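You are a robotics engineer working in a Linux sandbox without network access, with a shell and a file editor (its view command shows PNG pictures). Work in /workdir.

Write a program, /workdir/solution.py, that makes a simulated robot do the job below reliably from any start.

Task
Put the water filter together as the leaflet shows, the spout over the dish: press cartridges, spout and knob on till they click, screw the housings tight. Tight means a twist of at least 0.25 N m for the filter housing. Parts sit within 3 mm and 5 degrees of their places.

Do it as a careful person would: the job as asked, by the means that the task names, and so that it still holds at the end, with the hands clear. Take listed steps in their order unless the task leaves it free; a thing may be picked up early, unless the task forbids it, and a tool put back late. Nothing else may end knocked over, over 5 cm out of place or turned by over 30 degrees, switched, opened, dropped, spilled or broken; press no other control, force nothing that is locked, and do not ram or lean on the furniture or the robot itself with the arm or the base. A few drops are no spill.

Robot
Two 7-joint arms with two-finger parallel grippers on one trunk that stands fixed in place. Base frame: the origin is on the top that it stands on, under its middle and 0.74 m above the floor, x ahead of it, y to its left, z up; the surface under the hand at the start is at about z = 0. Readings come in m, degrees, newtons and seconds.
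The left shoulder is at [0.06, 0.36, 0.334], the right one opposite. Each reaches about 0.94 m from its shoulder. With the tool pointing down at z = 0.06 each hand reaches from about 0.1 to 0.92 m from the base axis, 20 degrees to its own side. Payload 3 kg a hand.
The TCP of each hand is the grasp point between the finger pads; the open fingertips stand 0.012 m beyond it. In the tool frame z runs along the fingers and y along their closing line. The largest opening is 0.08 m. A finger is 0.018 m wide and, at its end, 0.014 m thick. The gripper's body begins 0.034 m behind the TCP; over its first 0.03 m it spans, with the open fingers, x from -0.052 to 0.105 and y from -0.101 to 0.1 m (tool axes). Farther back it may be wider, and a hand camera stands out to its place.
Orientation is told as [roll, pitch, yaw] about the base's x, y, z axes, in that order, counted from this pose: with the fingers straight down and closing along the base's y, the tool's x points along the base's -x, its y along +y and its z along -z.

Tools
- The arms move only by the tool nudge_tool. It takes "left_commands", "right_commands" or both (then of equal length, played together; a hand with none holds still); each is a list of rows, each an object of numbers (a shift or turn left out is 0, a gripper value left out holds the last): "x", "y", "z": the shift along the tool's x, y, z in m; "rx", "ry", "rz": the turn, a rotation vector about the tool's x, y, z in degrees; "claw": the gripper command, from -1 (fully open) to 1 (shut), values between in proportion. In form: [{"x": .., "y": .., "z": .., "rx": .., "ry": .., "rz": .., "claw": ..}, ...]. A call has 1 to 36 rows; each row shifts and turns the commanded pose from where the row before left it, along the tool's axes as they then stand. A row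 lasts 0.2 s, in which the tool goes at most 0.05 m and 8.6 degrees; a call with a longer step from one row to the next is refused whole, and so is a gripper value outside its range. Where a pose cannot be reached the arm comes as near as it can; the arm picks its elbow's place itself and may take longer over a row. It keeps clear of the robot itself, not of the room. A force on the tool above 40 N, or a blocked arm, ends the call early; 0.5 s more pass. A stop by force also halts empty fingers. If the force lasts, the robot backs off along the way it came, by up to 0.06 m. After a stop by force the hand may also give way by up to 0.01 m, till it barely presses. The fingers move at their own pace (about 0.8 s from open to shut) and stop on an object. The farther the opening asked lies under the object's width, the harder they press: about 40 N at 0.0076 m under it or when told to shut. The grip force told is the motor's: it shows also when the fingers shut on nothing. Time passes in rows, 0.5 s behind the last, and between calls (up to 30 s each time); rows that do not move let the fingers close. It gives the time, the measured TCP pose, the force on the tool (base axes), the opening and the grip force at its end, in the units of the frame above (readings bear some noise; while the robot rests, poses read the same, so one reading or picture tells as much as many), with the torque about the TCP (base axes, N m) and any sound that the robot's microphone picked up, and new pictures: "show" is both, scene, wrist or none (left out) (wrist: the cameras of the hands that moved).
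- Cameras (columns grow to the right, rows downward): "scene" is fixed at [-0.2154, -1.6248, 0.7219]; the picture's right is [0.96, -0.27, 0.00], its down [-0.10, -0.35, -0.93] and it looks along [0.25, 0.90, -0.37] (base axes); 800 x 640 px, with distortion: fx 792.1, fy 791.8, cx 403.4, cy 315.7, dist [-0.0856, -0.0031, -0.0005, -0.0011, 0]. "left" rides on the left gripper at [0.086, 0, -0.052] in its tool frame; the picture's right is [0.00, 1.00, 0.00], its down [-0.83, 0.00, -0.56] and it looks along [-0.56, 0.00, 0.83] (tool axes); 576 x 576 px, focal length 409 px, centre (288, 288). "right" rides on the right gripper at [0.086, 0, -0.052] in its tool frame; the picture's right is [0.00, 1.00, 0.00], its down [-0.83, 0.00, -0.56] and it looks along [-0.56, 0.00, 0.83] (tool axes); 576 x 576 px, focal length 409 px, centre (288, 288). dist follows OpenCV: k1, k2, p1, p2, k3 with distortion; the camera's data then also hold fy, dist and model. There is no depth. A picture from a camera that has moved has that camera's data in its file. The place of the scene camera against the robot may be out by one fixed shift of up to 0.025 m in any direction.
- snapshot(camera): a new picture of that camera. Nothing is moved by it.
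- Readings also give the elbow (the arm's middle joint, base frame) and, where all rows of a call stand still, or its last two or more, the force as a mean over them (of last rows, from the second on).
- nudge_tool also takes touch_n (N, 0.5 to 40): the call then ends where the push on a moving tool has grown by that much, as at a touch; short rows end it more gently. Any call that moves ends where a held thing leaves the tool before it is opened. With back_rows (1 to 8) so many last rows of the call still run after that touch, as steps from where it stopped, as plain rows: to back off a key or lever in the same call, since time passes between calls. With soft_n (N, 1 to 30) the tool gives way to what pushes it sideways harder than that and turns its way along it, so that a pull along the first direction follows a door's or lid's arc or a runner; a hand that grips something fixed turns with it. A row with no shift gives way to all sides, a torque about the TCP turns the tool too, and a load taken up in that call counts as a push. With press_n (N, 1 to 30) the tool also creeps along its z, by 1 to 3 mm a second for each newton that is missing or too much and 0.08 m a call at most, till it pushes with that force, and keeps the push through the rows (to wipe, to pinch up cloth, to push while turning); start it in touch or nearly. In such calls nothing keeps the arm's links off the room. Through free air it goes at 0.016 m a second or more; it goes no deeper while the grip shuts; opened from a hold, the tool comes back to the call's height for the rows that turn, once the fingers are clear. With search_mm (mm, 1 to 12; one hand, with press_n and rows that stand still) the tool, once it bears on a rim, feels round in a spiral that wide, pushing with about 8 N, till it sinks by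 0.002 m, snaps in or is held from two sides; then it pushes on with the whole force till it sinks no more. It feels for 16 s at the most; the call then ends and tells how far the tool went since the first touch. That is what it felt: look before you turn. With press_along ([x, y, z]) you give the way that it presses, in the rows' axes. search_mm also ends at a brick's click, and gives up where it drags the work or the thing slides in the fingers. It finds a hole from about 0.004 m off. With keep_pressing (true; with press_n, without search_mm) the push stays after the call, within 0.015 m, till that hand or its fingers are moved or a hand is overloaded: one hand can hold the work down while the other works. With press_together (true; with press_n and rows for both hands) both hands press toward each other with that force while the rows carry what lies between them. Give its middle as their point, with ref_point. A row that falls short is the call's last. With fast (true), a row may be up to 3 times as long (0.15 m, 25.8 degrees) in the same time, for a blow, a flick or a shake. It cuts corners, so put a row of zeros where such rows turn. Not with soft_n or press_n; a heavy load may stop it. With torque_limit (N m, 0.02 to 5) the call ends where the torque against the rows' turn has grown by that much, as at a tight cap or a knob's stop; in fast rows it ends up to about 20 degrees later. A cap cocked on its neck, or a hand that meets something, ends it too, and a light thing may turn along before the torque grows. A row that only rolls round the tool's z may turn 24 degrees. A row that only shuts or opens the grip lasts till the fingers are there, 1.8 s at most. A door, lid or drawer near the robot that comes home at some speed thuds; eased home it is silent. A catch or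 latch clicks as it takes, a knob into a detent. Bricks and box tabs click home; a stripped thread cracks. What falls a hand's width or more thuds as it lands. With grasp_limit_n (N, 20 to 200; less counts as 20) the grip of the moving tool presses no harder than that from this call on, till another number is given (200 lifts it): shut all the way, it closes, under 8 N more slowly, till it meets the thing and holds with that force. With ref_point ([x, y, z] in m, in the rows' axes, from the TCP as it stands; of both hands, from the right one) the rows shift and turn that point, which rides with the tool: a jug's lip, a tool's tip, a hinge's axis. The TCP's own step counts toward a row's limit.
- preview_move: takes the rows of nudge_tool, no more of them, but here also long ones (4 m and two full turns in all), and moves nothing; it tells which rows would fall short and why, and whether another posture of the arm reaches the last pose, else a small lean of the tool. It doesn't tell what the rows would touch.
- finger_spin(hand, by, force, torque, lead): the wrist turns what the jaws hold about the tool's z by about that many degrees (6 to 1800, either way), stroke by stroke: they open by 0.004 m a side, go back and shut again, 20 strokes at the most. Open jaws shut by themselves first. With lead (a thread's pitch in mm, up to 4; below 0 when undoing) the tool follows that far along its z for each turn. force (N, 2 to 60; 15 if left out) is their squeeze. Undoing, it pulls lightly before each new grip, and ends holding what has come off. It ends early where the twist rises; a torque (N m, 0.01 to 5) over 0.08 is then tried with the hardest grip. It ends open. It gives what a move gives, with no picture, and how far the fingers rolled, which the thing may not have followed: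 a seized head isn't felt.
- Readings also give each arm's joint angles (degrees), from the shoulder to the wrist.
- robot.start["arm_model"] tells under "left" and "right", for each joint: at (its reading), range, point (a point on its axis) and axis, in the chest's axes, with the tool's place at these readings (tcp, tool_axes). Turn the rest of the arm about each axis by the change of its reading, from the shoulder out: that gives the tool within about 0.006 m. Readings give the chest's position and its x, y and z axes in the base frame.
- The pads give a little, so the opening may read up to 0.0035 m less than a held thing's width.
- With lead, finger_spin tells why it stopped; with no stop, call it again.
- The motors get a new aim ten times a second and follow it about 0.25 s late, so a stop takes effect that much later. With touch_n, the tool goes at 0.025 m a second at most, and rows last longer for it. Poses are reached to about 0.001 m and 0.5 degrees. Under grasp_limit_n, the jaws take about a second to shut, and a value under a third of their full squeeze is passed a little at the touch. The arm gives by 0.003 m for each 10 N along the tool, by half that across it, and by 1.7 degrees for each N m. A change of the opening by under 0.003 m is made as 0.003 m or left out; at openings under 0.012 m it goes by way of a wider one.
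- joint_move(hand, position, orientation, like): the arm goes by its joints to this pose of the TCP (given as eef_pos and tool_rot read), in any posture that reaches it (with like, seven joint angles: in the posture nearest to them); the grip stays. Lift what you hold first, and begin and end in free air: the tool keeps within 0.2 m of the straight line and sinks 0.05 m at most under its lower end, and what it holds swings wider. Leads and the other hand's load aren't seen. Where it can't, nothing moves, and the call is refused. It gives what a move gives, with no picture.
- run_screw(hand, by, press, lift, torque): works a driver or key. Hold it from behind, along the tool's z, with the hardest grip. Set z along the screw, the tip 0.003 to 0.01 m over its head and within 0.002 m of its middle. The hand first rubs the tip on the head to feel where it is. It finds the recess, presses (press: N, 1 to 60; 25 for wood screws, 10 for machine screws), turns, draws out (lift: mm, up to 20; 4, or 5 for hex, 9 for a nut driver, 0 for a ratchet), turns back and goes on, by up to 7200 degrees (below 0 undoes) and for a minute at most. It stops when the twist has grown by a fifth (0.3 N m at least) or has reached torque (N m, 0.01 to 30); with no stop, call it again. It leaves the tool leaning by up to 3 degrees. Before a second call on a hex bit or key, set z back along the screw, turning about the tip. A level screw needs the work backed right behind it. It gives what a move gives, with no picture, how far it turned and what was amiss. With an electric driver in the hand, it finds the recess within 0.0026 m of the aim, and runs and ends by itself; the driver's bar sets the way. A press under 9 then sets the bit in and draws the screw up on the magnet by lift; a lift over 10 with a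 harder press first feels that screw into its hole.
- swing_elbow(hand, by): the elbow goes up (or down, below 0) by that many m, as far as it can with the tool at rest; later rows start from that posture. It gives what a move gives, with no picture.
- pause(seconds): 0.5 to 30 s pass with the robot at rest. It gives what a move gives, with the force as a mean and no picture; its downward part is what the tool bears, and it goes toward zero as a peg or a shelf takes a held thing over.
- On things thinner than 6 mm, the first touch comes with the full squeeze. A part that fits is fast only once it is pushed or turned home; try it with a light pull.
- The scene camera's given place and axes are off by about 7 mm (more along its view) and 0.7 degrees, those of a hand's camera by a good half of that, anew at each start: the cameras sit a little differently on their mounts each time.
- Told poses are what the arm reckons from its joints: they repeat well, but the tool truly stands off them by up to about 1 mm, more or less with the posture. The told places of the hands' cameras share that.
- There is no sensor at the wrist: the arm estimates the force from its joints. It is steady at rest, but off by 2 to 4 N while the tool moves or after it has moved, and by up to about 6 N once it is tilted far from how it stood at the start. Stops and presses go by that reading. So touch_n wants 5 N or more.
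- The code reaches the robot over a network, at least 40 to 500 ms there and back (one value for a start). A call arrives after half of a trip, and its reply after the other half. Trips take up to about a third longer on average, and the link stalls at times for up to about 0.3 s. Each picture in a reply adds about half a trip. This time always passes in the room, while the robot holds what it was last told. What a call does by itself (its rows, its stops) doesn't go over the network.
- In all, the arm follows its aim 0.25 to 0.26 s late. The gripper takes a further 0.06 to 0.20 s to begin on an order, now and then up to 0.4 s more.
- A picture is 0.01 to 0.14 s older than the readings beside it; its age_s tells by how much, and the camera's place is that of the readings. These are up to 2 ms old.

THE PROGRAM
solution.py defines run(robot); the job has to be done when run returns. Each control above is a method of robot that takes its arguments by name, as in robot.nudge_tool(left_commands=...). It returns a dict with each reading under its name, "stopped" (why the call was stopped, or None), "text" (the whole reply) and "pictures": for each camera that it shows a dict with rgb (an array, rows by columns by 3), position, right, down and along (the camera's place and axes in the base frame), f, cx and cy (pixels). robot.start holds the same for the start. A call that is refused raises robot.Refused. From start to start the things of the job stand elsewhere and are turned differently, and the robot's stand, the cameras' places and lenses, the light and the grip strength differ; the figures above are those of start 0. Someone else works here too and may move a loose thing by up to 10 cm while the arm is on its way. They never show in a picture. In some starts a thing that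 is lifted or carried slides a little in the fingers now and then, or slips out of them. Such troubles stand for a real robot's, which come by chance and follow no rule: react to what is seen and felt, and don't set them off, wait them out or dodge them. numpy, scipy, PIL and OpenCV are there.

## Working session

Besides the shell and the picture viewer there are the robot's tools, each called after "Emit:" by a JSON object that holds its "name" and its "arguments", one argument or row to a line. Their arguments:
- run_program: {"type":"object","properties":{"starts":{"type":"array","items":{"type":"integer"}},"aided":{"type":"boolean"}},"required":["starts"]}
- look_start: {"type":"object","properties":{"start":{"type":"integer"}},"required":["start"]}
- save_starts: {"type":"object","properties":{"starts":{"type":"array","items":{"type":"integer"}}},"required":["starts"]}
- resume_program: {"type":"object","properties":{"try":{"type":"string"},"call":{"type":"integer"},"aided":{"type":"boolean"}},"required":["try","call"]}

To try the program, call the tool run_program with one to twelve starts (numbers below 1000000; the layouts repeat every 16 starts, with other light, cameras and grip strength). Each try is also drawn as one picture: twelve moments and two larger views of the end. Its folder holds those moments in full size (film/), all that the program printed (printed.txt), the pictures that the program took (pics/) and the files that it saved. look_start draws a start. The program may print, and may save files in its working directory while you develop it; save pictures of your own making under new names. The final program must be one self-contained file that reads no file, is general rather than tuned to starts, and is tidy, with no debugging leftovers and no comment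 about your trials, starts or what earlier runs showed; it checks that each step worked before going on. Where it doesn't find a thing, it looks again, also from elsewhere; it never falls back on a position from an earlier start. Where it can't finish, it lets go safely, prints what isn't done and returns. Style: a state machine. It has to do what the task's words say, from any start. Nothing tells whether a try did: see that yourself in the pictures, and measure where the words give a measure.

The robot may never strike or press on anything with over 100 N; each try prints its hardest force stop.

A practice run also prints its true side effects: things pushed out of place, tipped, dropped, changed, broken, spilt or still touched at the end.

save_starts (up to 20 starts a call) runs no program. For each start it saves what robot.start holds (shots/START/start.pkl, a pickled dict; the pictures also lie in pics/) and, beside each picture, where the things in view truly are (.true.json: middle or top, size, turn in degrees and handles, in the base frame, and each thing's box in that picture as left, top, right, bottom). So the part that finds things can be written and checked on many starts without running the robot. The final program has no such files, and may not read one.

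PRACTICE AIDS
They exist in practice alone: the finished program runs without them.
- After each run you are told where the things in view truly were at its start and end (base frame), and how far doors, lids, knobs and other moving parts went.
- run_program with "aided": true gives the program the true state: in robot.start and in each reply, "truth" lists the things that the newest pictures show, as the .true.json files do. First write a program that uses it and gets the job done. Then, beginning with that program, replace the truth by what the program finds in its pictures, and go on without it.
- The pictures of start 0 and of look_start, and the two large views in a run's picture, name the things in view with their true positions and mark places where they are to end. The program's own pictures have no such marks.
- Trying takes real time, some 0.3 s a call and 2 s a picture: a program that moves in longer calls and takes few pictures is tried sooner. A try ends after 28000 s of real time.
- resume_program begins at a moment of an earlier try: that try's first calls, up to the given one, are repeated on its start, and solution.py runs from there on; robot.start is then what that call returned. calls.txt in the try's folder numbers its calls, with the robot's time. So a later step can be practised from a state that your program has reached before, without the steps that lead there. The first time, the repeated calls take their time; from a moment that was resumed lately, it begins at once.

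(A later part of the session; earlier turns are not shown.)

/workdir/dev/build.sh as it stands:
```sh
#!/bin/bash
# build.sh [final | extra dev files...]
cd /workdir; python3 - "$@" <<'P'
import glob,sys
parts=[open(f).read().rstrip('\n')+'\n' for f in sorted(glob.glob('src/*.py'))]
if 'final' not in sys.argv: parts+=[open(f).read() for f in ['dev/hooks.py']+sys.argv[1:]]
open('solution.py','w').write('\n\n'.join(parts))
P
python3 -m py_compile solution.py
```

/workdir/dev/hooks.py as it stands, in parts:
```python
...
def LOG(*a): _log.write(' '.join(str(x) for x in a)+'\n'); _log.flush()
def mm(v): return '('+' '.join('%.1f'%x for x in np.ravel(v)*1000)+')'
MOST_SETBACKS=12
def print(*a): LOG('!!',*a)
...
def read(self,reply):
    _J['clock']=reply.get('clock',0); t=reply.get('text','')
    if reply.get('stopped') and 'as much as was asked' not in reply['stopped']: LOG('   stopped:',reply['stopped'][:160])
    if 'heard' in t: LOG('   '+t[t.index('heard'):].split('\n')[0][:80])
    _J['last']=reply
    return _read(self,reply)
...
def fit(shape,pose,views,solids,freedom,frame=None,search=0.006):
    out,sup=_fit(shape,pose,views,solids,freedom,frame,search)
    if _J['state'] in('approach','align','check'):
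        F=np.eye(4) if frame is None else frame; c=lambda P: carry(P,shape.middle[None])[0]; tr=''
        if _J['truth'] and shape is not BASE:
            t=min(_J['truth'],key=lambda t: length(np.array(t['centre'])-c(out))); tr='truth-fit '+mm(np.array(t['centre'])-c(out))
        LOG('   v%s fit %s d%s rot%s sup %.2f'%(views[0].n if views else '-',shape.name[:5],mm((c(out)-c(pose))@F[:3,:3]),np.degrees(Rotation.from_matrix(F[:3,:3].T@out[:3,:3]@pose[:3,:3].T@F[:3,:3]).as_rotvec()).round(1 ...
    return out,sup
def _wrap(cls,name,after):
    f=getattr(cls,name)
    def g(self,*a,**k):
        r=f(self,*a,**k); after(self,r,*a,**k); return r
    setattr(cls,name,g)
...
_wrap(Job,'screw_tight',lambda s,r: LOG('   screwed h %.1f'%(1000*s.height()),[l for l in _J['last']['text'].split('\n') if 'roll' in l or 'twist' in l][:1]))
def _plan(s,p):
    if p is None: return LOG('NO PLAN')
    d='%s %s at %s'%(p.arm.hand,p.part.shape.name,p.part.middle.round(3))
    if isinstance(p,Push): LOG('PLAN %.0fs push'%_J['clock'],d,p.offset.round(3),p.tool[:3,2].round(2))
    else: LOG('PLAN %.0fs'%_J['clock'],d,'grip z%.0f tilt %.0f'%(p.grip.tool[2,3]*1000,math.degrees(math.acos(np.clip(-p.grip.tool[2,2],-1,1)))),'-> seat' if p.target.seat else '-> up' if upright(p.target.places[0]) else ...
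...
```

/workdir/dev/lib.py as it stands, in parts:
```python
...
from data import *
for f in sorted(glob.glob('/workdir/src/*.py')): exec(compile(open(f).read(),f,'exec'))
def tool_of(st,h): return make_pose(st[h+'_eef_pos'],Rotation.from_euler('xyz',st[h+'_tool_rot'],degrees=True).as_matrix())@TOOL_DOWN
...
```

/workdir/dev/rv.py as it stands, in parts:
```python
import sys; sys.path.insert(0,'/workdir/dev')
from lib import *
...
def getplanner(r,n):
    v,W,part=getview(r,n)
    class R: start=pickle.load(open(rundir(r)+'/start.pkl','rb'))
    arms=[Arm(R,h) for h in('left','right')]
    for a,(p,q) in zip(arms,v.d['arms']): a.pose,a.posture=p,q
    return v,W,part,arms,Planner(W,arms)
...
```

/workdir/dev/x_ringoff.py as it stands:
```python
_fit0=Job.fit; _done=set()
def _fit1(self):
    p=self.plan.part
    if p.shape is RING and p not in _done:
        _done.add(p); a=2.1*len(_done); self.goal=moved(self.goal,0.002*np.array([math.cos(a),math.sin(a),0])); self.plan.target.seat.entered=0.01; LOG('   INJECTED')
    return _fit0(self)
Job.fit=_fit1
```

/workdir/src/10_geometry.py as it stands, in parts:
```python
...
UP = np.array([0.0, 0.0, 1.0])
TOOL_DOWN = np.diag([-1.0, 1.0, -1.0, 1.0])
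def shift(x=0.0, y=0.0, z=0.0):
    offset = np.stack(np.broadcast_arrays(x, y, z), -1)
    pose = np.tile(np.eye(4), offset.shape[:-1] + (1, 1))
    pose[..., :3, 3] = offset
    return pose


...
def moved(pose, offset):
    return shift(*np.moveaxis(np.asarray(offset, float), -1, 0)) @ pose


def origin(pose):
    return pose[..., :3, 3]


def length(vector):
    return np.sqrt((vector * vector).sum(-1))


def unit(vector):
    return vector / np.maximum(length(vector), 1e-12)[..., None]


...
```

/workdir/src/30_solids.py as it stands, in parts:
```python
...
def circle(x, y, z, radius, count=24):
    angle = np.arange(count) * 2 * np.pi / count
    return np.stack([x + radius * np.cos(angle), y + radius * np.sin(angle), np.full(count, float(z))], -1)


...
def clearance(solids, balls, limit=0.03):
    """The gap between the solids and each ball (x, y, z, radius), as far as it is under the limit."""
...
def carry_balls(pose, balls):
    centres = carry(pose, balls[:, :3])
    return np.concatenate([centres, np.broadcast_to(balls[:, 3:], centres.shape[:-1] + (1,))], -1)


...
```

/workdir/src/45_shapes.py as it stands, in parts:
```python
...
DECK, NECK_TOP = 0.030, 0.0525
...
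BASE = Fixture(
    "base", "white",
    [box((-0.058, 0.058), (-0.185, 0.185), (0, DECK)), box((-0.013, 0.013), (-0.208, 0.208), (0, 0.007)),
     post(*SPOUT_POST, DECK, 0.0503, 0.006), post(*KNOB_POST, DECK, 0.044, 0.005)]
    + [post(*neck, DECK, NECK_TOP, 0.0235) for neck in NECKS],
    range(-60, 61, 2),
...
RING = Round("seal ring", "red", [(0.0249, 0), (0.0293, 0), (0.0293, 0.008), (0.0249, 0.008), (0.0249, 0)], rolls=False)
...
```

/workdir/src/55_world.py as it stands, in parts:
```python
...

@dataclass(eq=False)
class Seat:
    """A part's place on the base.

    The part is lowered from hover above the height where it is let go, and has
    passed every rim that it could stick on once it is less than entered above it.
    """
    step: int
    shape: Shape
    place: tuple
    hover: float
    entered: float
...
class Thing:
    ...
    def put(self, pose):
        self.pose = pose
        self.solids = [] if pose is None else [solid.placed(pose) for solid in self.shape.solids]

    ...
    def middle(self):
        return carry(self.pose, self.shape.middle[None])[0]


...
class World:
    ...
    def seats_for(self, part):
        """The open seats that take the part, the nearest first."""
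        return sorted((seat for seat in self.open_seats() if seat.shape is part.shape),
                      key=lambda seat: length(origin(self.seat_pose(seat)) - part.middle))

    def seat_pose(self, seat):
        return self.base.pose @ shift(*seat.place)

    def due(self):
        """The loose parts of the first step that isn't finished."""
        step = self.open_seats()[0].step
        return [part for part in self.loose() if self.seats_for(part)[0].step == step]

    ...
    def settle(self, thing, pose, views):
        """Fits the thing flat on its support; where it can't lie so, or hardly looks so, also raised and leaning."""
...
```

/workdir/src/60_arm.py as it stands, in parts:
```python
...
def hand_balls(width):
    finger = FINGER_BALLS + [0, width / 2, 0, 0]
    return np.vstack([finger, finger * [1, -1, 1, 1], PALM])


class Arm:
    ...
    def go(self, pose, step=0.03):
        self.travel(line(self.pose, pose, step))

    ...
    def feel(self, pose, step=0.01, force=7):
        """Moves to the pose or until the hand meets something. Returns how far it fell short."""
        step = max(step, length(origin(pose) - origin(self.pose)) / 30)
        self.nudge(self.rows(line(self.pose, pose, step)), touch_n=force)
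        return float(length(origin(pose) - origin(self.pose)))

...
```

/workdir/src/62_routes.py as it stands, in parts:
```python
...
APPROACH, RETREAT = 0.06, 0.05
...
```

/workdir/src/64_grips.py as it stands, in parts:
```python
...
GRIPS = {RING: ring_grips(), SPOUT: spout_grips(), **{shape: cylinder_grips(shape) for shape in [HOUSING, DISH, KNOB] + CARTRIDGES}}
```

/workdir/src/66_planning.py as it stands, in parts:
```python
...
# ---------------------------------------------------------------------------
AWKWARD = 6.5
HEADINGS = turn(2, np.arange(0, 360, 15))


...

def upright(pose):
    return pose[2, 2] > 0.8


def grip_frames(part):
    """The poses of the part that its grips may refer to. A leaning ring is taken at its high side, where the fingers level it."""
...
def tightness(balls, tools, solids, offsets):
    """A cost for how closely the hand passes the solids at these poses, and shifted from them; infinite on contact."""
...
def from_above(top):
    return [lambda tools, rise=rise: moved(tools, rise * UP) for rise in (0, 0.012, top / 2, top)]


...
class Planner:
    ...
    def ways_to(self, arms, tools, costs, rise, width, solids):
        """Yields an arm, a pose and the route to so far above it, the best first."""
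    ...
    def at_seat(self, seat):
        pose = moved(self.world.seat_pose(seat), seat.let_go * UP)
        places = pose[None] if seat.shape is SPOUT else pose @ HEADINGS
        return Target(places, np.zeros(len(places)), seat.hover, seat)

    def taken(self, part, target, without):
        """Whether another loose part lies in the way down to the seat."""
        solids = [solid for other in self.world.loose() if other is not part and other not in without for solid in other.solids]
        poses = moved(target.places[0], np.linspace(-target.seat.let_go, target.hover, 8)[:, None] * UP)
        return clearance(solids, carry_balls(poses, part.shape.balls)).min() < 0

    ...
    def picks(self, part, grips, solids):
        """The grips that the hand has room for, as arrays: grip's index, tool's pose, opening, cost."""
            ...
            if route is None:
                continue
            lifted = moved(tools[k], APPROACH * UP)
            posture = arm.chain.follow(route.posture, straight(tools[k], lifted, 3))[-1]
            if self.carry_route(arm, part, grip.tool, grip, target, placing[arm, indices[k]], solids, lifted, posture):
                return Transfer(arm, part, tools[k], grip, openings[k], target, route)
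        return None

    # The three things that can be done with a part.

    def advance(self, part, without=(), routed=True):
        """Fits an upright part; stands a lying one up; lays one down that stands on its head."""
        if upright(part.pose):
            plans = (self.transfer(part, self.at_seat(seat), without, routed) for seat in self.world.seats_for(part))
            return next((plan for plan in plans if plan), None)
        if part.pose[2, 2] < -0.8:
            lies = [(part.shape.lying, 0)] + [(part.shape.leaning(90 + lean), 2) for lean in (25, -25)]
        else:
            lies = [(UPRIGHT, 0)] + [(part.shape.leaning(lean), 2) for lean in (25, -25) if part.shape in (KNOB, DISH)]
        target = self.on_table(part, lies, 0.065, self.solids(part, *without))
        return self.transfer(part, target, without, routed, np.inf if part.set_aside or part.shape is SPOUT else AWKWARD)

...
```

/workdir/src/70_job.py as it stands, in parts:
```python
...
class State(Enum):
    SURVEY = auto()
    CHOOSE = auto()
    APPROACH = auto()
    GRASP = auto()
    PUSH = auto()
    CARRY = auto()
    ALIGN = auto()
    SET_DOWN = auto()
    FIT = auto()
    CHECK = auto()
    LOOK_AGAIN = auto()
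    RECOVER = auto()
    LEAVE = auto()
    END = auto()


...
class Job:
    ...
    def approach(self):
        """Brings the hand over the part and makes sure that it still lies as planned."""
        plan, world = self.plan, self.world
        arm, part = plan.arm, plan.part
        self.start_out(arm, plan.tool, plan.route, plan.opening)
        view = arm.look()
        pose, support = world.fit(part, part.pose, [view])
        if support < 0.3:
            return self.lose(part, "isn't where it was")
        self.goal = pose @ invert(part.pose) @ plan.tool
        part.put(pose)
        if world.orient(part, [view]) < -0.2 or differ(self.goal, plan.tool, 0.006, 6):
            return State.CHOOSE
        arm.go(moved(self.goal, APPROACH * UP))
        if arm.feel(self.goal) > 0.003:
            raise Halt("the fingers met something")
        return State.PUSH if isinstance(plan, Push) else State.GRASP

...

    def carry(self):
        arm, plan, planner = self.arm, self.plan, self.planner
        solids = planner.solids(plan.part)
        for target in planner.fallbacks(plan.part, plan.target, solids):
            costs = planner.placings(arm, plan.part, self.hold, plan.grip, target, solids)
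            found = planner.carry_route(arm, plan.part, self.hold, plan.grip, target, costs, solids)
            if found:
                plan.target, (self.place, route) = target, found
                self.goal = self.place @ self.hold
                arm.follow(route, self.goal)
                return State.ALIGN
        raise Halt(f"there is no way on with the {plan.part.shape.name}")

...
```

```bash
cd /workdir; cut -c1-130 runs/021_start1/log.txt; grep -v 'fit base' runs/021_start4/log.txt | cut -c1-130
```

```text
SURVEY
   orient housi -0.63
SURVEYED ['white', 'black', 'green'] missing [] base (410.2 29.9 -0.0) ['(1.6 4.0 2.3)', '(-2.3 -0.4 -2.4)']
PLAN 123s left seal ring at [0.292 0.124 0.004] grip z16 tilt 0 -> seat
   v21 fit seal  d(0.1 -0.6 0.0) rot[-0.  0. -0.] sup 1.00 truth-fit (-0.2 0.8 -0.0)
   width 0.0050
   v22 fit seal  d(-0.4 -0.0 -0.5) rot[ 0.3 -0.  -0. ] sup 0.98 truth-fit (0.1 0.1 0.1)
   v22 fit base d(0.1 -0.2 0.0) rot[0. 0. 0.] sup 0.98 
   INJECTED
   feel off (0.3 -0.7 0.4)
   v23 fit seal  d(0.1 -0.6 0.0) rot[-0. -0. -0.] sup 0.92 truth-fit (-0.3 -0.3 0.0)
PLAN 146s left seal ring at [0.156 0.012 0.004] grip z16 tilt 0 -> seat
   v24 fit seal  d(0.3 -0.5 0.0) rot[-0.  0.  0.] sup 0.98 truth-fit (0.2 0.5 -0.0)
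   width 0.0050
   v25 fit seal  d(-0.5 -0.4 -0.0) rot[ 0.3 -0.8 -0. ] sup 0.98 truth-fit (0.8 -0.1 -0.3)
   v25 fit base d(-0.2 -0.1 -0.1) rot[ 0.  0. -0.] sup 0.98 
   INJECTED
   feel off (-0.6 -0.3 1.2)
   v26 fit seal  d(-5.0 -5.0 -0.0) rot[ 0. -0.  0.] sup 0.29 truth-fit (4.9 4.1 14.0)
   v26 fit seal  d(4.6 4.1 14.2) rot[13.4 -5.2  0.3] sup 0.96 truth-fit (0.3 0.0 -0.2)
   v26 fit seal  d(4.6 4.1 8.3) rot[13.4 -5.3  0.2] sup 0.96 truth-fit (0.2 0.0 -0.3)
   v26 fit seal  d(-2.1 -0.9 2.2) rot[ 11.2 -28.7 -13.5] sup 0.95 truth-fit (0.2 0.0 -0.2)
   v26 fit seal  d(-1.8 -2.3 2.7) rot[ 12.3 -10.7  -1.4] sup 0.30 truth-fit (0.5 0.2 -0.7)
   v26 fit seal  d(-0.6 -2.6 2.2) rot[37.7 -4.1  7.2] sup 0.71 truth-fit (0.4 -0.0 -0.2)
   v26 fit seal  d(0.9 -2.1 2.4) rot[28.5 12.8 13.4] sup 0.96 truth-fit (0.2 -0.0 -0.4)
   v26 fit seal  d(1.4 -0.9 2.4) rot[10.6 18.3 12.3] sup 0.96 truth-fit (0.1 -0.0 -0.4)
   v26 fit seal  d(0.9 0.3 2.4) rot[-5.  11.1  5. ] sup 0.96 truth-fit (0.1 -0.0 -0.4)
   v26 fit seal  d(-0.3 0.8 2.3) rot[-11.3  -4.   -4.6] sup 0.95 truth-fit (0.2 -0.0 -0.4)
   v26 fit seal  d(-1.5 0.3 2.3) rot[ -5.3 -20.  -12. ] sup 0.96 truth-fit (0.2 0.0 -0.3)
   v26 fit seal  d(0.8 -1.4 -1.8) rot[7.  1.2 0. ] sup 0.65 truth-fit (-0.9 0.4 -6.7)
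!! Setback: the seal ring isn't on its seat
PLAN 169s left seal ring at [ 0.418 -0.001  0.048] grip z16 tilt 0 -> seat
   v27 fit seal  d(-0.1 0.1 -0.0) rot[ 0.  -0.   0.7] sup 0.96 truth-fit (0.3 -0.2 -0.4)
   width 0.0050
   v28 fit seal  d(-1.2 -0.8 1.8) rot[-0.9  4.2 -0. ] sup 0.95 truth-fit (-0.2 2.4 0.0)
   v28 fit base d(-0.1 -0.1 0.3) rot[ 0.  0. -0.] sup 0.73 
   feel off (-0.1 0.1 0.8)
   v29 fit seal  d(2.5 -4.2 0.0) rot[0. 0. 0.] sup 0.38 truth-fit (-2.6 4.3 12.0)
   v29 fit seal  d(-2.7 4.6 13.0) rot[-11.6  -1.4   0.2] sup 0.95 truth-fit (0.0 -0.3 -1.0)
   v29 fit seal  d(-2.7 4.7 7.0) rot[-11.5  -1.5   0.1] sup 0.95 truth-fit (0.1 -0.3 -1.0)
   v29 fit seal  d(-1.9 0.5 1.1) rot[ -9.4 -25.1  11. ] sup 0.95 truth-fit (0.1 -0.4 -1.1)
   v29 fit seal  d(-1.4 -0.7 1.0) rot[  6.9 -17.    8.3] sup 0.96 truth-fit (0.0 -0.4 -1.0)
   v29 fit seal  d(-0.2 -1.2 1.0) rot[13.2 -1.   1.2] sup 0.95 truth-fit (0.0 -0.4 -1.0)
   v29 fit seal  d(1.0 -0.8 1.0) rot[ 6.9 14.7 -6.5] sup 0.96 truth-fit (0.0 -0.3 -1.0)
   v29 fit seal  d(1.5 0.4 1.0) rot[ -9.4  22.3 -10.8] sup 0.96 truth-fit (0.1 -0.3 -1.0)
   v29 fit seal  d(1.0 1.7 1.1) rot[-27.4  16.4  -8.7] sup 0.96 truth-fit (0.1 -0.4 -1.1)
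   v29 fit seal  d(-0.2 2.5 3.7) rot[-27.3   1.8   1.6] sup 0.52 truth-fit (0.0 -0.7 -3.7)
   v29 fit seal  d(-1.3 2.3 4.2) rot[-20.2 -13.5   5.7] sup 0.55 truth-fit (0.0 -1.0 -4.2)
   v29 fit seal  d(-0.3 1.5 -6.7) rot[-12.9  -7.2   0.1] sup 0.63 truth-fit (0.2 -1.4 -3.8)
!! Setback: the seal ring isn't on its seat
PLAN 193s right seal ring at [0.121 0.113 0.004] grip z16 tilt 0 -> seat
   v30 fit seal  d(0.9 -0.3 0.0) rot[-0.  0. -0.] sup 0.99 truth-fit (-0.6 -0.3 -0.0)
   width 0.0000
!! Setback: the seal ring isn't in the fingers
RECOVER
LOOK_AGAIN
PLAN 244s right seal ring at [0.186 0.15  0.004] grip z16 tilt 0 -> seat
   v34 fit seal  d(-0.4 -0.2 0.0) rot[0. 0. 0.] sup 0.99 truth-fit (0.6 0.3 -0.0)
   width 0.0050
   v35 fit seal  d(-0.5 0.4 0.5) rot[-0.3 -0.6  0. ] sup 0.95 truth-fit (0.0 -0.9 0.5)
   v35 fit base d(-0.4 0.0 -0.3) rot[-0.  0. -0.] sup 0.84 
   INJECTED
   feel off (0.5 0.1 1.1)
   v36 fit seal  d(1.7 6.2 -0.0) rot[-0.  0. -0.] sup 0.28 truth-fit (-0.9 -6.1 14.0)
   v36 fit seal  d(-0.8 -5.8 13.5) rot[-2.8 18.1 -0.6] sup 0.94 truth-fit (-0.2 -0.3 0.5)
   v36 fit seal  d(-0.8 -5.8 7.6) rot[-2.8 18.2 -0.4] sup 0.94 truth-fit (-0.2 -0.3 0.4)
   v36 fit seal  d(-0.7 0.3 1.7) rot[-2.1 -6.6  2.3] sup 0.94 truth-fit (-0.2 -0.2 0.3)
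   v36 fit seal  d(-0.2 -1.0 2.0) rot[11.9 -0.7 -8.8] sup 0.87 truth-fit (-0.2 -0.1 -0.0)
   v36 fit seal  d(1.0 -1.8 1.8) rot[ 6.7  7.3 -8. ] sup 0.42 truth-fit (-0.2 0.2 0.2)
   v36 fit seal  d(1.8 0.4 0.5) rot[ 12.7  29.3 -13.7] sup 0.37 truth-fit (0.2 -1.5 1.5)
   v36 fit seal  d(3.5 5.7 -6.1) rot[ 1.8 23.3  2.9] sup 0.33 truth-fit (-1.1 -5.6 8.1)
   v36 fit seal  d(-7.3 -0.1 -2.7) rot[-1.1  0.7  0.1] sup 0.19 truth-fit (9.2 1.4 4.7)
   v36 fit seal  d(1.3 1.7 3.5) rot[-16.8   4.    4.9] sup 0.47 truth-fit (-0.6 0.1 -1.5)
   v36 fit seal  d(-0.3 1.5 1.7) rot[-16.9  -0.8  12.8] sup 0.95 truth-fit (-0.2 -0.2 0.3)
   v36 fit seal  d(1.4 0.7 -5.5) rot[-3.9  6.4  0.1] sup 0.41 truth-fit (-0.7 -0.6 -3.0)
!! Setback: the seal ring isn't on its seat
PLAN 266s right seal ring at [0.419 0.17  0.048] grip z16 tilt 0 -> seat
   v37 fit seal  d(0.3 -0.3 -0.0) rot[ 0.  -0.   0.4] sup 0.95 truth-fit (-0.4 0.1 0.3)
   width 0.0050
   v38 fit seal  d(-0.7 -0.3 1.8) rot[-0.9  2.9 -0. ] sup 0.98 truth-fit (-0.8 -0.5 1.7)
   v38 fit base d(-0.3 -0.1 -0.5) rot[-0.  0.  0.] sup 0.84 
   feel off (0.5 0.2 -0.2)
   v39 fit seal  d(-0.5 0.4 0.0) rot[ 0. -0.  0.] sup 0.94 truth-fit (0.3 -0.3 0.0)
NO PLAN
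!! Setback: there is no way to the seal ring
SURVEY
   hop err 0.0
   orient housi -0.64
SURVEYED ['white', 'black', 'green'] missing [] base (410.2 29.9 -0.0) ['(1.6 4.0 2.3)', '(-2.3 -0.4 -2.4)']
NO PLAN
!! Setback: there is no way to the seal ring
SURVEY
   orient housi -0.62
   orient white -0.67
SURVEYED ['white', 'black', 'green'] missing [] base (410.2 29.9 -0.0) ['(1.6 4.0 2.3)', '(-2.3 -0.4 -2.4)']
NO PLAN
!! Setback: there is no way to the seal ring
SURVEY
   orient housi -0.63
SURVEYED ['white', 'black', 'green'] missing [] base (410.2 29.9 -0.0) ['(1.6 4.0 2.3)', '(-2.3 -0.4 -2.4)']
NO PLAN
!! Setback: there is no way to the seal ring
LEAVE
!! Not done: a seal ring isn't fitted.
!! Not done: a white cartridge isn't fitted.
!! Not done: a black cartridge isn't fitted.
!! Not done: a green cartridge isn't fitted.
!! Not done: a housing isn't fitted.
!! Not done: a housing isn't fitted.
!! Not done: a housing isn't fitted.
!! Not done: a dish isn't fitted.
!! Not done: a spout isn't fitted.
!! Not done: a knob isn't fitted.
END clock 485 real 342
SURVEY
SURVEYED ['white', 'black', 'green'] missing [] base (359.4 -19.9 -0.0) ['(-0.6 0.4 -0.1)', '(-1.4 1.2 8.4)']
PLAN 120s left seal ring at [0.455 0.069 0.004] grip z16 tilt 0 -> seat
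   v21 fit seal  d(-0.8 0.7 0.0) rot[ 0.  0. -0.] sup 0.98 truth-fit (0.7 -1.2 -0.0)
   width 0.0053
   v22 fit seal  d(-1.0 -0.5 -0.4) rot[ 0.3 -0.1 -0. ] sup 0.96 truth-fit (1.3 -1.7 0.4)
   INJECTED
   feel off (0.6 0.4 0.3)
   v23 fit seal  d(-0.2 0.2 0.0) rot[ 0.  0. -0.] sup 0.97 truth-fit (-0.3 -0.3 0.0)
PLAN 145s left seal ring at [0.184 0.001 0.004] grip z16 tilt 0 -> seat
   v24 fit seal  d(0.8 0.5 0.0) rot[ 0.  0. -0.] sup 0.97 truth-fit (0.4 -0.4 -0.0)
   width 0.0053
   v25 fit seal  d(-0.4 -0.6 0.1) rot[ 0.2 -0.5 -0. ] sup 0.97 truth-fit (1.0 -0.8 -0.5)
   INJECTED
   feel off (0.1 0.6 1.3)
   v26 fit seal  d(-5.4 1.6 0.0) rot[-0.  0.  0.] sup 0.60 truth-fit (6.0 -1.7 11.0)
   v26 fit seal  d(5.6 -1.5 12.3) rot[ 9.7 -4.3  0.4] sup 0.99 truth-fit (0.3 -0.3 -1.3)
   v26 fit seal  d(5.7 -1.5 6.4) rot[ 9.7 -4.3  0.2] sup 0.99 truth-fit (0.3 -0.2 -1.4)
   v26 fit seal  d(-1.4 0.1 0.2) rot[  8.2 -28.3  -9.4] sup 0.98 truth-fit (0.3 -0.2 -1.3)
   v26 fit seal  d(-0.8 -1.1 0.5) rot[ 26.7 -22.   -2.8] sup 0.99 truth-fit (0.2 -0.2 -1.5)
   v26 fit seal  d(-0.7 -1.4 -1.4) rot[32.7 -2.5  2.8] sup 0.71 truth-fit (1.3 -0.4 0.4)
   v26 fit seal  d(1.8 -1.2 1.1) rot[15.3  9.9  4.4] sup 0.41 truth-fit (-0.1 -0.0 -2.1)
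   v26 fit seal  d(2.1 0.1 0.5) rot[ 7.6 19.8  8.9] sup 0.98 truth-fit (0.2 -0.2 -1.5)
   v26 fit seal  d(1.5 1.3 0.4) rot[-8.4 12.6  3.4] sup 0.99 truth-fit (0.2 -0.2 -1.4)
   v26 fit seal  d(0.3 1.8 0.3) rot[-15.   -3.3  -3.8] sup 0.99 truth-fit (0.3 -0.2 -1.3)
   v26 fit seal  d(-1.0 1.4 0.2) rot[ -8.9 -19.8  -9.1] sup 0.98 truth-fit (0.4 -0.3 -1.2)
   v26 fit seal  d(1.0 -1.1 -4.6) rot[12.3  2.6 -0.1] sup 0.66 truth-fit (-0.4 1.1 -6.9)
!! Setback: the seal ring isn't on its seat
PLAN 167s left seal ring at [ 0.075 -0.099  0.004] grip z16 tilt 0 -> seat
   v27 fit seal  d(0.7 0.8 0.0) rot[ 0.  0. -0.] sup 0.95 truth-fit (0.6 -0.2 -0.0)
   width 0.0053
   v28 fit seal  d(-0.4 -1.0 -0.8) rot[ 0.2 -0.2 -0. ] sup 0.97 truth-fit (0.0 -0.6 -0.6)
   INJECTED
   feel off (-0.1 -0.5 2.5)
   v29 fit seal  d(0.3 1.0 0.0) rot[ 0. -0. -0.] sup 0.97 truth-fit (0.3 -1.1 0.0)
NO PLAN
!! Setback: there is no way to the seal ring
SURVEY
   hop err 0.0
SURVEYED ['white', 'black', 'green'] missing [] base (359.4 -19.9 -0.0) ['(-0.6 0.4 -0.1)', '(-1.4 1.2 8.4)']
NO PLAN
!! Setback: there is no way to the seal ring
SURVEY
SURVEYED ['white', 'black', 'green'] missing [] base (359.4 -19.9 -0.0) ['(-0.6 0.4 -0.1)', '(-1.4 1.2 8.4)']
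NO PLAN
!! Setback: there is no way to the seal ring
SURVEY
SURVEYED ['white', 'black', 'green'] missing [] base (359.4 -19.9 -0.0) ['(-0.6 0.4 -0.1)', '(-1.4 1.2 8.4)']
NO PLAN
!! Setback: there is no way to the seal ring
LEAVE
!! Not done: a seal ring isn't fitted.
!! Not done: a white cartridge isn't fitted.
!! Not done: a black cartridge isn't fitted.
!! Not done: a green cartridge isn't fitted.
!! Not done: a housing isn't fitted.
!! Not done: a housing isn't fitted.
!! Not done: a housing isn't fitted.
!! Not done: a dish isn't fitted.
!! Not done: a spout isn't fitted.
!! Not done: a knob isn't fitted.
END clock 392 real 278
```

```bash
cd /workdir && python3 - <<'P'
import sys; sys.path.insert(0,'/workdir/dev')
from rv import *
for r,n in (('021_start4',26),('021_start1',29)):
    v,W,part,arms,P=getplanner(r,n)
    pose,s=W.settle(part,W.seat_pose(part.seat),[v]); part.seat=None; part.put(pose)
    print(r,pose.round(3))
    solids=P.solids(part)
    lifted = carry_balls(moved(part.pose, np.arange(0.006, 0.06, 0.006)[:, None] * UP), part.shape.balls)
    print('free',clearance(solids, lifted).min())
    F=grip_frames(part)
    for g in GRIPS[RING][:2]:
        for op in g.openings: print(op,(F@g.tool)[:,:3,3].round(4).tolist(),clearance(solids,carry_balls(F@g.tool,hand_balls(op))).min(-1).round(4))
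    pk=P.picks(part,[g for g in GRIPS[RING] if g.fits],solids); print(len(pk) and pk[3])
    for seat in W.seats_for(part): print(P.taken(part,P.at_seat(seat),()))
P
```

```text
021_start4 [[ 0.725 -0.685 -0.072  0.368]
 [ 0.669  0.725 -0.162 -0.049]
 [ 0.163  0.069  0.984  0.043]
 [ 0.     0.     0.     1.   ]]
free -0.0027588321139244663
0.027 [[0.3754, -0.0248, 0.0622], [0.3817, -0.0277, 0.0622], [0.3686, -0.0237, 0.0619]] [-0.0023 -0.0023 -0.0026]
0.013999999999999999 [[0.3754, -0.0248, 0.0622], [0.3817, -0.0277, 0.0622], [0.3686, -0.0237, 0.0619]] [-0.0023 -0.0023 -0.0026]
0.027 [[0.3754, -0.0248, 0.0622], [0.3817, -0.0277, 0.0622], [0.3686, -0.0237, 0.0619]] [-0.0023 -0.0023 -0.0026]
0.013999999999999999 [[0.3754, -0.0248, 0.0622], [0.3817, -0.0277, 0.0622], [0.3686, -0.0237, 0.0619]] [-0.0023 -0.0023 -0.0026]
0
False
False
021_start1 [[ 1.    -0.    -0.024  0.418]
 [ 0.005  0.979  0.202 -0.   ]
 [ 0.024 -0.202  0.979  0.043]
 [ 0.     0.     0.     1.   ]]
free -0.002301042003317374
0.027 [[0.418, -0.0256, 0.0633], [0.4248, -0.0247, 0.0633], [0.4111, -0.0248, 0.063]] [-0.0012 -0.0012 -0.0015]
0.013999999999999999 [[0.418, -0.0256, 0.0633], [0.4248, -0.0247, 0.0633], [0.4111, -0.0248, 0.063]] [-0.0012 -0.0012 -0.0015]
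0.027 [[0.418, -0.0256, 0.0633], [0.4248, -0.0247, 0.0633], [0.4111, -0.0248, 0.063]] [-0.0012 -0.0012 -0.0015]
0.013999999999999999 [[0.418, -0.0256, 0.0633], [0.4248, -0.0247, 0.0633], [0.4111, -0.0248, 0.063]] [-0.0012 -0.0012 -0.0015]
0
False
False
```

```bash
cd /workdir && cat > dev/edit.py <<'E'
def sub(f,a,b):
    f='/workdir/src/'+f+'.py' if '/' not in f else f
    s=open(f).read(); assert s.count(a)==1,(f,s.count(a),a); open(f,'w').write(s.replace(a,b))
def between(f,a,b,new):
    f='/workdir/src/'+f+'.py' if '/' not in f else f
    s=open(f).read(); i=s.index(a); j=s.index(b,i) if b else len(s); open(f,'w').write(s[:i]+new+s[j:])
E
python3 - <<'P'
import sys; sys.path.insert(0,'/workdir/dev')
from edit import *
sub('66_planning','AWKWARD = 6.5\n','AWKWARD = 6.5\nSTRADDLE = 0.05\n')
sub('66_planning','''def upright(pose):''','''@dataclass
class Tamp:
    arm: Arm
    part: Thing
    tool: np.ndarray
    seat: Seat
    route: Route
    opening: float = STRADDLE


def upright(pose):''')
sub('66_planning','''    # The three things that can be done with a part.
''','''    # What can be done with a part.

    def tamp(self, ring, seat, without):
        """Presses down a ring that sticks round its neck, with one finger on its high side."""
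        solids = self.solids(ring, *without)
        tools = self.world.seat_pose(seat) @ HEADINGS @ shift(z=RING.height + 0.012) @ TOOL_DOWN
        costs = 4 * np.abs(tools[:, :2, 0] @ unit(ring.pose[:2, 2]))
        costs += tightness(hand_balls(STRADDLE + 0.002), tools, solids, from_above(APPROACH))
        for arm, tool, route in self.ways_to(self.arms, moved(tools, 0.028 * UP), costs, APPROACH, STRADDLE, solids):
            return Tamp(arm, ring, tool, seat, route)
        return None
''')
sub('66_planning','''        if upright(part.pose):
            plans = (self.transfer''','''        if self.world.stuck_on(part):
            return self.tamp(part, self.world.stuck_on(part), without)
        if upright(part.pose):
            plans = (self.transfer''')
sub('55_world','''    def due(self):''','''    def stuck_on(self, part):
        """The open seat whose neck a ring has slipped over, or None."""
        if part.shape is not RING or carry(part.pose, circle(0, 0, 0, RING.radius))[:, 2].max() > NECK_TOP - 0.0015:
            return None
        seat = self.seats_for(part)[0]
        return seat if length((origin(self.seat_pose(seat)) - part.middle)[:2]) < 0.006 else None

    def due(self):''')
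sub('70_job','    CARRY = auto()\n','    TAMP = auto()\n    CARRY = auto()\n')
sub('70_job','''        return State.PUSH if isinstance(plan, Push) else State.GRASP''','''        return {Transfer: State.GRASP, Push: State.PUSH, Tamp: State.TAMP}[type(plan)]''')
sub('70_job','''    def carry(self):''','''    def tamp(self):
        arm, plan = self.arm, self.plan
        arm.go(plan.tool)
        arm.feel(moved(plan.tool, -0.028 * UP), 0.003, 12)
        arm.go(moved(plan.tool, 0.03 * UP))
        plan.part.seat = plan.seat
        plan.part.put(self.world.seat_pose(plan.seat))
        return State.CHECK

    def carry(self):''')
sub('dev/hooks.py',"if _J['state'] in('approach','align','check'):","if _J['state'] in('approach','align'):")
sub('dev/hooks.py',"def _plan(s,p):","""def _settled(s,r,thing,pose,views):
    if _J['state']!='check': return
    c=lambda P: carry(P,thing.shape.middle[None])[0]; tr=''
    if _J['truth']: tr='truth-fit '+mm(min((np.array(t['centre'])-c(r[0]) for t in _J['truth']),key=length))
    LOG('   v%d check d%s turn %.0f sup %.2f'%(views[0].n,mm(c(r[0])-c(pose)),np.degrees(np.arccos(np.clip(r[0][:3,2]@pose[:3,2],-1,1))),r[1]),tr)
_wrap(World,'settle',_settled)
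def _plan(s,p):""")
sub('dev/hooks.py',"    if isinstance(p,Push): LOG","    if isinstance(p,Tamp): LOG('PLAN %.0fs tamp'%_J['clock'],d)\n    elif isinstance(p,Push): LOG")
sub('dev/hooks.py',"        LOG('   v%s fit %s d%s","        if shape is not BASE or sup<0.6 or length(c(out)-c(pose))>0.0008: LOG('   v%s fit %s d%s")
sub('dev/hooks.py',".as_rotvec()).round(1),sup),tr)",".as_rotvec()).round().astype(int),sup),tr)")
sub('dev/hooks.py',"def mm(v): return '('+' '.join('%.1f'%x for x in np.ravel(v)*1000)+')'","def mm(v): return '('+' '.join('%.1f'%x for x in np.ravel(v)*1000)+')'\nnp.set_printoptions(suppress=True)")
P
dev/build.sh dev/x_ringoff.py
```

```text
(no output)
```

Emit:
{"name": "run_program", "arguments": {
  "starts": [1,4],
  "aided": true
}}

```text
start 1: the program ran to its end; ended at 1203 s after 536 calls; force stops 0; side effects: none; picture: runs/022_start1/film.png
truly, at the start (base frame, m): seal ring middle [0.292, 0.124, 0.004], turned 83.0 degrees; seal ring middle [0.157, 0.012, 0.004], turned -34.0 degrees; drip dish middle [0.188, -0.243, 0.01], turned -17.0 degrees; sediment cartridge middle [0.362, 0.441, 0.017], turned -44.0 degrees; filter housing middle [0.54, 0.433, 0.028], turned 37.0 degrees; carbon cartridge middle [0.532, 0.186, 0.017], turned 49.0 degrees; filter housing middle [0.231, 0.337, 0.028], turned -122.0 degrees; mineral cartridge middle [0.513, 0.118, 0.017], turned -173.0 degrees; filter housing middle [0.407, 0.317, 0.028], turned 147.0 degrees; spout middle [0.441, -0.259, 0.016], turned 103.0 degrees; tap knob middle [0.274, 0.018, 0.013], turned 118.0 degrees; leaflet middle [0.669, 0.04, 0.133], turned -90.0 degrees
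truly, at the end (base frame, m): seal ring middle [0.418, 0.084, 0.034], turned 87.0 degrees; seal ring middle [0.418, 0.17, 0.034], turned -2.0 degrees; seal ring middle [0.418, 0.0, 0.034], turned -34.0 degrees; drip dish middle [0.389, -0.073, 0.032], turned -108.0 degrees; filter housing middle [0.418, 0.0, 0.087], turned -151.0 degrees; filter housing middle [0.418, 0.085, 0.087], turned 180.0 degrees; filter housing middle [0.418, 0.17, 0.087], turned -122.0 degrees; spout middle [0.19, -0.15, 0.01], turned -114.0 degrees; tap knob middle [0.274, 0.018, 0.013], turned 118.0 degrees
setbacks 13 open 2

start 4: the program ran to its end; ended at 1193 s after 524 calls; force stops 5, the hardest at 46 N; side effects: none; picture: runs/022_start4/film.png
truly, at the start (base frame, m): seal ring middle [0.455, 0.068, 0.004], turned 106.0 degrees; seal ring middle [0.185, 0.001, 0.004], turned -14.0 degrees; seal ring middle [0.076, -0.098, 0.004], turned -83.0 degrees; drip dish middle [0.197, -0.262, 0.01], turned -144.0 degrees; sediment cartridge middle [0.055, 0.145, 0.017], turned 159.0 degrees; filter housing middle [0.509, 0.282, 0.028], turned -11.0 degrees; carbon cartridge middle [0.368, 0.273, 0.017], turned 86.0 degrees; filter housing middle [0.242, 0.378, 0.028], turned -42.0 degrees; mineral cartridge middle [0.215, 0.109, 0.017], turned -16.0 degrees; filter housing middle [0.254, 0.257, 0.028], turned 151.0 degrees; spout middle [0.071, -0.201, 0.009], turned -19.0 degrees; tap knob middle [0.259, -0.062, 0.013], turned 118.0 degrees; leaflet middle [0.621, -0.026, 0.133], turned -88.0 degrees; spout rest middle [0.35, -0.3, 0.014], turned -90.0 degrees
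truly, at the end (base frame, m): seal ring middle [0.368, 0.034, 0.034], turned 107.0 degrees; seal ring middle [0.368, -0.049, 0.034], turned -7.0 degrees; seal ring middle [0.368, 0.12, 0.034], turned -58.0 degrees; drip dish middle [0.34, -0.123, 0.032], turned 96.0 degrees; filter housing middle [0.368, 0.035, 0.087], turned 132.0 degrees; filter housing middle [0.368, -0.05, 0.087], turned 154.0 degrees; filter housing middle [0.368, 0.12, 0.087], turned 133.0 degrees; spout middle [0.071, -0.201, 0.009], turned -19.0 degrees; tap knob middle [0.259, -0.062, 0.013], turned 118.0 degrees
setbacks 13 open 2
```

```bash
cd /workdir; cut -c1-200 runs/022_start1/log.txt | tail -n +18
```

```text
!! Setback: the seal ring isn't on its seat
PLAN 168s left seal ring at [ 0.418 -0.001  0.049] grip z16 tilt 0 -> seat
   v27 fit seal  d(0.3 -0.0 -0.0) rot[0 0 1] sup 0.96 truth-fit (-0.7 -0.3 -0.5)
   width 0.0050
   v28 fit seal  d(-1.5 0.6 5.9) rot[3 5 0] sup 0.93 truth-fit (0.8 2.6 2.3)
   feel off (0.2 0.3 -0.6)
   v29 check d(2.4 4.0 15.5) turn 30 sup 0.99 truth-fit (-0.6 0.1 -0.5)
!! Setback: the seal ring isn't on its seat
PLAN 188s left seal ring at [0.421 0.004 0.05 ] grip z16 tilt 0 -> seat
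   v30 fit seal  d(0.2 -0.1 -0.0) rot[0 0 4] sup 0.88 truth-fit (-0.8 0.3 -0.5)
   width 0.0050
   v31 fit seal  d(-1.0 -1.0 4.8) rot[-2 -5  0] sup 0.75 truth-fit (0.4 -1.7 1.0)
   feel off (0.2 -0.2 0.9)
   v32 check d(0.6 -0.6 13.8) turn 10 sup 0.93 truth-fit (-0.8 0.7 -0.8)
!! Setback: the seal ring isn't on its seat
PLAN 210s tamp left seal ring at [ 0.419 -0.001  0.048]
   v33 fit seal  d(0.0 0.3 -0.0) rot[ 0  0 -6] sup 0.96 truth-fit (-0.8 0.4 -0.8)
PLAN 216s tamp left seal ring at [ 0.419 -0.     0.048]
   v34 fit seal  d(-0.0 -0.1 0.0) rot[ 0  0 -1] sup 0.98 truth-fit (-0.8 0.5 -0.8)
   feel off (0.7 0.2 0.4)
   v35 check d(-0.5 0.3 0.0) turn 0 sup 0.94 truth-fit (0.3 -0.2 0.0)
PLAN 229s right seal ring at [0.121 0.113 0.004] grip z16 tilt 0 -> seat
   v36 fit seal  d(0.7 -0.4 0.0) rot[0 0 0] sup 0.98 truth-fit (-0.5 -0.2 -0.0)
   width 0.0000
!! Setback: the seal ring isn't in the fingers
RECOVER
LOOK_AGAIN
PLAN 281s right seal ring at [0.152 0.054 0.004] grip z16 tilt 0 -> seat
   v40 fit seal  d(-0.3 0.3 0.0) rot[0 0 0] sup 0.98 truth-fit (0.3 -0.6 -0.0)
   width 0.0050
   v41 fit seal  d(-0.6 0.6 0.8) rot[ 0 -1  0] sup 0.95 truth-fit (1.0 -0.2 0.7)
   INJECTED
   feel off (0.1 -0.5 0.6)
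   v42 check d(1.4 -0.8 14.1) turn 23 sup 0.96 truth-fit (0.3 -0.1 -0.1)
!! Setback: the seal ring isn't on its seat
PLAN 303s right seal ring at [0.42  0.169 0.048] grip z16 tilt 0 -> seat
   v43 fit seal  d(-0.1 -0.1 -0.0) rot[ 0  0 -1] sup 0.94 truth-fit (0.3 0.1 -0.1)
   width 0.0050
   v44 fit seal  d(-0.6 -0.1 0.4) rot[ 0 -4  0] sup 0.98 truth-fit (-0.9 -0.5 0.9)
   feel off (-0.0 -0.2 0.1)
   v45 check d(-0.1 0.4 0.0) turn 0 sup 0.94 truth-fit (-0.2 -0.3 0.0)
PLAN 324s left white cartridge at [0.363 0.441 0.017] grip z42 tilt 60 -> up
   hop err 2.0
   v46 fit white d(-0.1 -0.4 0.0) rot[0 0 0] sup 0.93 truth-fit (-0.7 0.4 -0.0)
   orient white 20.98
   width 0.0320
   v47 fit white d(-1.5 -0.2 -0.1) rot[0 1 0] sup 0.45 truth-fit (-0.7 0.3 0.4)
   feel off (0.3 0.1 5.5)
   v48 check d(1.8 0.5 -0.0) turn 0 sup 0.87 truth-fit (-1.8 -0.3 0.5)
PLAN 368s left white cartridge at [0.392 0.49  0.042] grip z52 tilt 0 -> seat
   v49 fit white d(-1.6 -0.7 -0.0) rot[0 0 0] sup 0.21 truth-fit (-0.2 0.3 0.5)
!! Setback: the white cartridge isn't where it was
LOOK_AGAIN
   hop err 2.0
PLAN 396s left white cartridge at [0.391 0.49  0.042] grip z52 tilt 0 -> seat
   v53 fit white d(-0.3 0.1 -0.0) rot[0 0 0] sup 0.68 truth-fit (-0.7 -0.2 0.5)
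   orient white 14.35
   width 0.0328
   v54 fit white d(-0.1 0.3 -2.1) rot[0 0 0] sup 0.75 truth-fit (-0.9 0.6 -2.1)
   feel off (0.1 0.2 14.3)
   press 15  h 6.9 
   press 22  h 5.8 
   heard: snap
   press 30  h 1.5 
PLAN 430s left green cartridge at [0.514 0.118 0.017] grip z69 tilt 90 -> lie
   v55 fit green d(-1.0 -0.0 0.0) rot[0 0 0] sup 0.72 truth-fit (0.5 0.2 -0.0)
   orient green 5.44
   width 0.0328
   v56 fit green d(1.1 0.0 -0.3) rot[0 1 0] sup 0.78 truth-fit (0.2 0.4 -0.7)
   feel off (0.5 -0.6 6.5)
   v57 check d(1.0 -2.8 0.0) turn 0 sup 0.85 truth-fit (-0.0 -0.1 -0.0)
PLAN 459s left green cartridge at [ 0.251 -0.093  0.017] grip z69 tilt 48 -> up
   v58 fit green d(-0.2 0.1 -0.0) rot[0 0 0] sup 0.83 truth-fit (0.2 -0.2 0.0)
   orient green 4.41
   width 0.0331
   v59 fit green d(0.3 -0.7 -1.8) rot[ 0 -1  0] sup 0.73 truth-fit (-0.8 1.1 -1.3)
   feel off (-0.2 -0.7 7.3)
   v60 check d(-0.2 -0.4 0.0) turn 0 sup 0.64 truth-fit (-0.8 0.6 0.5)
PLAN 487s left green cartridge at [ 0.25  -0.091  0.043] grip z52 tilt 0 -> seat
   v61 fit green d(-0.2 0.8 -0.0) rot[0 0 0] sup 0.70 truth-fit (-0.5 -0.2 0.5)
   orient green 14.45
   width 0.0331
   v62 fit green d(0.3 -0.0 -0.9) rot[ 0 -1  0] sup 0.81 truth-fit (0.1 0.3 -1.1)
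   feel off (-1.0 0.1 12.4)
   press 15  h 5.4 
   heard: snap
   press 22  h 1.0 
PLAN 518s left black cartridge at [0.533 0.186 0.017] grip z16 tilt 90 -> lie
   v63 fit black d(-0.3 -0.1 0.0) rot[0 0 0] sup 0.83 truth-fit (-0.3 0.1 0.0)
   orient black 7.40
   width 0.0328
   v64 fit black d(-1.1 -0.0 -0.8) rot[0 1 0] sup 0.88 truth-fit (-1.0 0.7 0.2)
   feel off (0.6 -0.1 6.1)
   v65 check d(2.4 2.4 0.0) turn 0 sup 0.87 truth-fit (-0.4 -0.2 -0.0)
PLAN 546s left black cartridge at [0.412 0.532 0.017] grip z69 tilt 60 -> up
   v66 fit black d(0.4 -0.7 0.0) rot[0 0 0] sup 0.85 truth-fit (-0.9 0.5 -0.0)
   orient black 6.41
   width 0.0324
   v67 fit black d(-0.6 -0.3 -0.3) rot[0 0 0] sup 0.60 truth-fit (-0.8 1.3 0.9)
   feel off (0.5 -0.1 4.7)
   v68 check d(1.5 0.0 -0.0) turn 0 sup 0.92 truth-fit (-1.5 1.1 0.5)
PLAN 573s left black cartridge at [0.412 0.53  0.042] grip z52 tilt 0 -> seat
   v69 fit black d(-1.0 0.7 -0.0) rot[0 0 0] sup 0.89 truth-fit (-0.6 0.4 0.5)
   orient black 11.77
   width 0.0328
   v70 fit black d(0.1 0.5 -2.0) rot[ 0 -1  0] sup 0.87 truth-fit (-0.2 -0.2 -1.8)
   feel off (0.6 -0.5 12.7)
   press 15  h 6.4 
   heard: snap
   press 22  h 2.1 
PLAN 606s left housing at [0.408 0.317 0.028] grip z82 tilt 48 -> up
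   v71 fit housi d(0.5 -0.3 0.0) rot[0 0 0] sup 0.55 truth-fit (-1.2 -0.1 -0.0)
   orient housi 6.83
   width 0.0551
   v72 fit housi d(2.1 -0.2 -3.6) rot[ 0 -1  0] sup 0.96 truth-fit (-2.5 -3.1 -2.6)
   feel off (0.5 0.4 8.3)
   v73 check d(1.1 0.6 2.9) turn 0 sup 0.70 truth-fit (-2.1 -3.5 -2.9)
PLAN 633s left housing at [0.411 0.35  0.052] grip z92 tilt 0 -> seat
   v74 fit housi d(0.5 -3.4 -0.0) rot[ 0  0 -2] sup 0.25 truth-fit (-2.6 -0.0 -2.9)
!! Setback: the housing isn't where it was
LOOK_AGAIN
   orient housi 0.00
PLAN 660s left housing at [0.41  0.347 0.049] grip z92 tilt 0 -> seat
   v78 fit housi d(-0.7 0.2 0.0) rot[0 0 0] sup 0.50 truth-fit (0.0 0.1 -0.0)
   orient housi 0.00
   width 0.0554
   v79 fit housi d(0.6 -0.5 -0.5) rot[ 0 -2  0] sup 0.79 truth-fit (-0.3 -1.5 -1.2)
   feel off (0.2 1.0 10.3)
   stopped: the twist at the wrist rose to the torque asked for
   screwed h 2.6 ['fingers rolled: 922.0']
PLAN 761s left housing at [0.231 0.337 0.028] grip z82 tilt 48 -> up
   v80 fit housi d(0.4 0.3 0.0) rot[0 0 0] sup 0.50 truth-fit (-0.3 0.1 -0.0)
   orient housi 6.65
   width 0.0554
   v81 fit housi d(1.6 0.1 -4.5) rot[ 0 -1  0] sup 1.00 truth-fit (-4.3 1.2 -1.6)
   feel off (0.2 0.3 8.8)
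   v82 check d(1.5 0.0 3.2) turn 1 sup 0.71 truth-fit (-5.5 1.1 -3.2)
PLAN 799s left housing at [0.392 0.35  0.052] grip z92 tilt 0 -> seat
   v83 fit housi d(-3.4 2.4 -0.0) rot[0 0 3] sup 0.29 truth-fit (-2.1 -1.4 -3.2)
!! Setback: the housing isn't where it was
LOOK_AGAIN
   orient housi 0.00
PLAN 829s left housing at [0.387 0.351 0.049] grip z92 tilt 0 -> seat
   v87 fit housi d(-0.4 0.4 0.0) rot[0 0 0] sup 0.50 truth-fit (-0.6 -0.8 -0.0)
   orient housi 0.00
   width 0.0554
   v88 fit housi d(2.0 0.4 -1.4) rot[ 0 -2  0] sup 0.84 truth-fit (-0.8 -2.4 -1.1)
   feel off (-0.1 2.3 11.2)
   stopped: the twist at the wrist rose to the torque asked for
   screwed h 0.8 ['fingers rolled: 921.0']
PLAN 930s left housing at [0.541 0.434 0.028] grip z82 tilt 60 -> up
   v89 fit housi d(-0.9 -0.5 0.0) rot[0 0 0] sup 0.45 truth-fit (0.1 -0.4 -0.0)
   orient housi 7.21
   width 0.0551
   v90 fit housi d(0.8 -0.4 -4.1) rot[ 0 -1  0] sup 0.95 truth-fit (-3.8 -1.7 -1.5)
   feel off (-0.3 0.1 7.9)
   v91 check d(-1.8 -0.6 -0.0) turn 0 sup 0.62 truth-fit (-1.2 -1.2 0.0)
PLAN 958s left housing at [0.528 0.429 0.049] grip z92 tilt 0 -> seat
   v92 fit housi d(-0.7 -0.6 0.0) rot[0 0 0] sup 0.50 truth-fit (-0.4 -0.6 -0.0)
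   orient housi 0.00
   width 0.0554
   v93 fit housi d(0.8 -0.2 -2.0) rot[ 0 -2  0] sup 0.75 truth-fit (-0.8 -2.1 -1.3)
   feel off (0.4 2.1 10.7)
   stopped: the twist at the wrist rose to the torque asked for
   screwed h 3.0 ['fingers rolled: 912.0']
PLAN 1064s left dish at [ 0.188 -0.243  0.01 ] grip z24 tilt 20 -> seat
   v94 fit dish d(-0.2 0.2 -0.0) rot[0 0 0] sup 0.60 truth-fit (0.1 0.0 -0.0)
   orient dish 8.87
   width 0.0544
   v95 fit dish d(-1.8 0.8 -0.0) rot[-2  1  1] sup 0.78 truth-fit (1.9 -1.2 0.4)
   feel off (-0.1 -0.6 9.5)
   stopped: stopped in row 8 (left hand): it sank and bears again, or is held from two sides; the commanded pose is now the measured one
   press 10 {'search_mm': 4} h 1.2 ouch: [-0.0014, 0.0017, -0.0062] chest position: [-0.0001, 0.0, 0.3339] chest axes: [[1.0, 0.0, 0.0], [0.0, 1.0, 0.0], [0.0, 0.0, 1.0]] stopped in row 8 (left hand):
   v96 check d(0.5 -0.0 -0.0) turn 0 sup 0.83 truth-fit (-0.7 -0.9 0.0)
PLAN 1097s left spout at [ 0.443 -0.26   0.015] grip z146 tilt 90 -> up
   v97 fit spout d(-1.2 -0.6 0.0) rot[0 0 1] sup 0.87 truth-fit (-0.7 1.2 0.8)
   width 0.0090
   v98 fit spout d(-4.4 0.0 2.0) rot[ 2 -4 -1] sup 0.63 truth-fit (4.0 2.5 1.4)
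   feel off (-0.1 -0.5 5.5)
   v99 check d(6.2 0.2 0.0) turn 0 sup 0.15 truth-fit (-61.1 -35.2 -63.2)
!! Setback: the spout isn't where it was put
LOOK_AGAIN
PLAN 1154s left spout at [ 0.193 -0.15   0.008] grip z90 tilt 90 -> up
   hop err 1.0
   v103 fit spout d(-0.5 0.2 -0.0) rot[0 0 1] sup 0.78 truth-fit (-1.3 0.5 1.7)
   width 0.0068
!! Setback: there is no way on with the spout
RECOVER
!! Setback: there is no way on with the spout
RECOVER
!! Setback: there is no way on with the spout
RECOVER
!! Setback: there is no way on with the spout
LEAVE
   feel off (-0.9 -0.9 16.5)
!! Not done: a spout isn't fitted.
!! Not done: a knob isn't fitted.
END clock 1203 real 968
```

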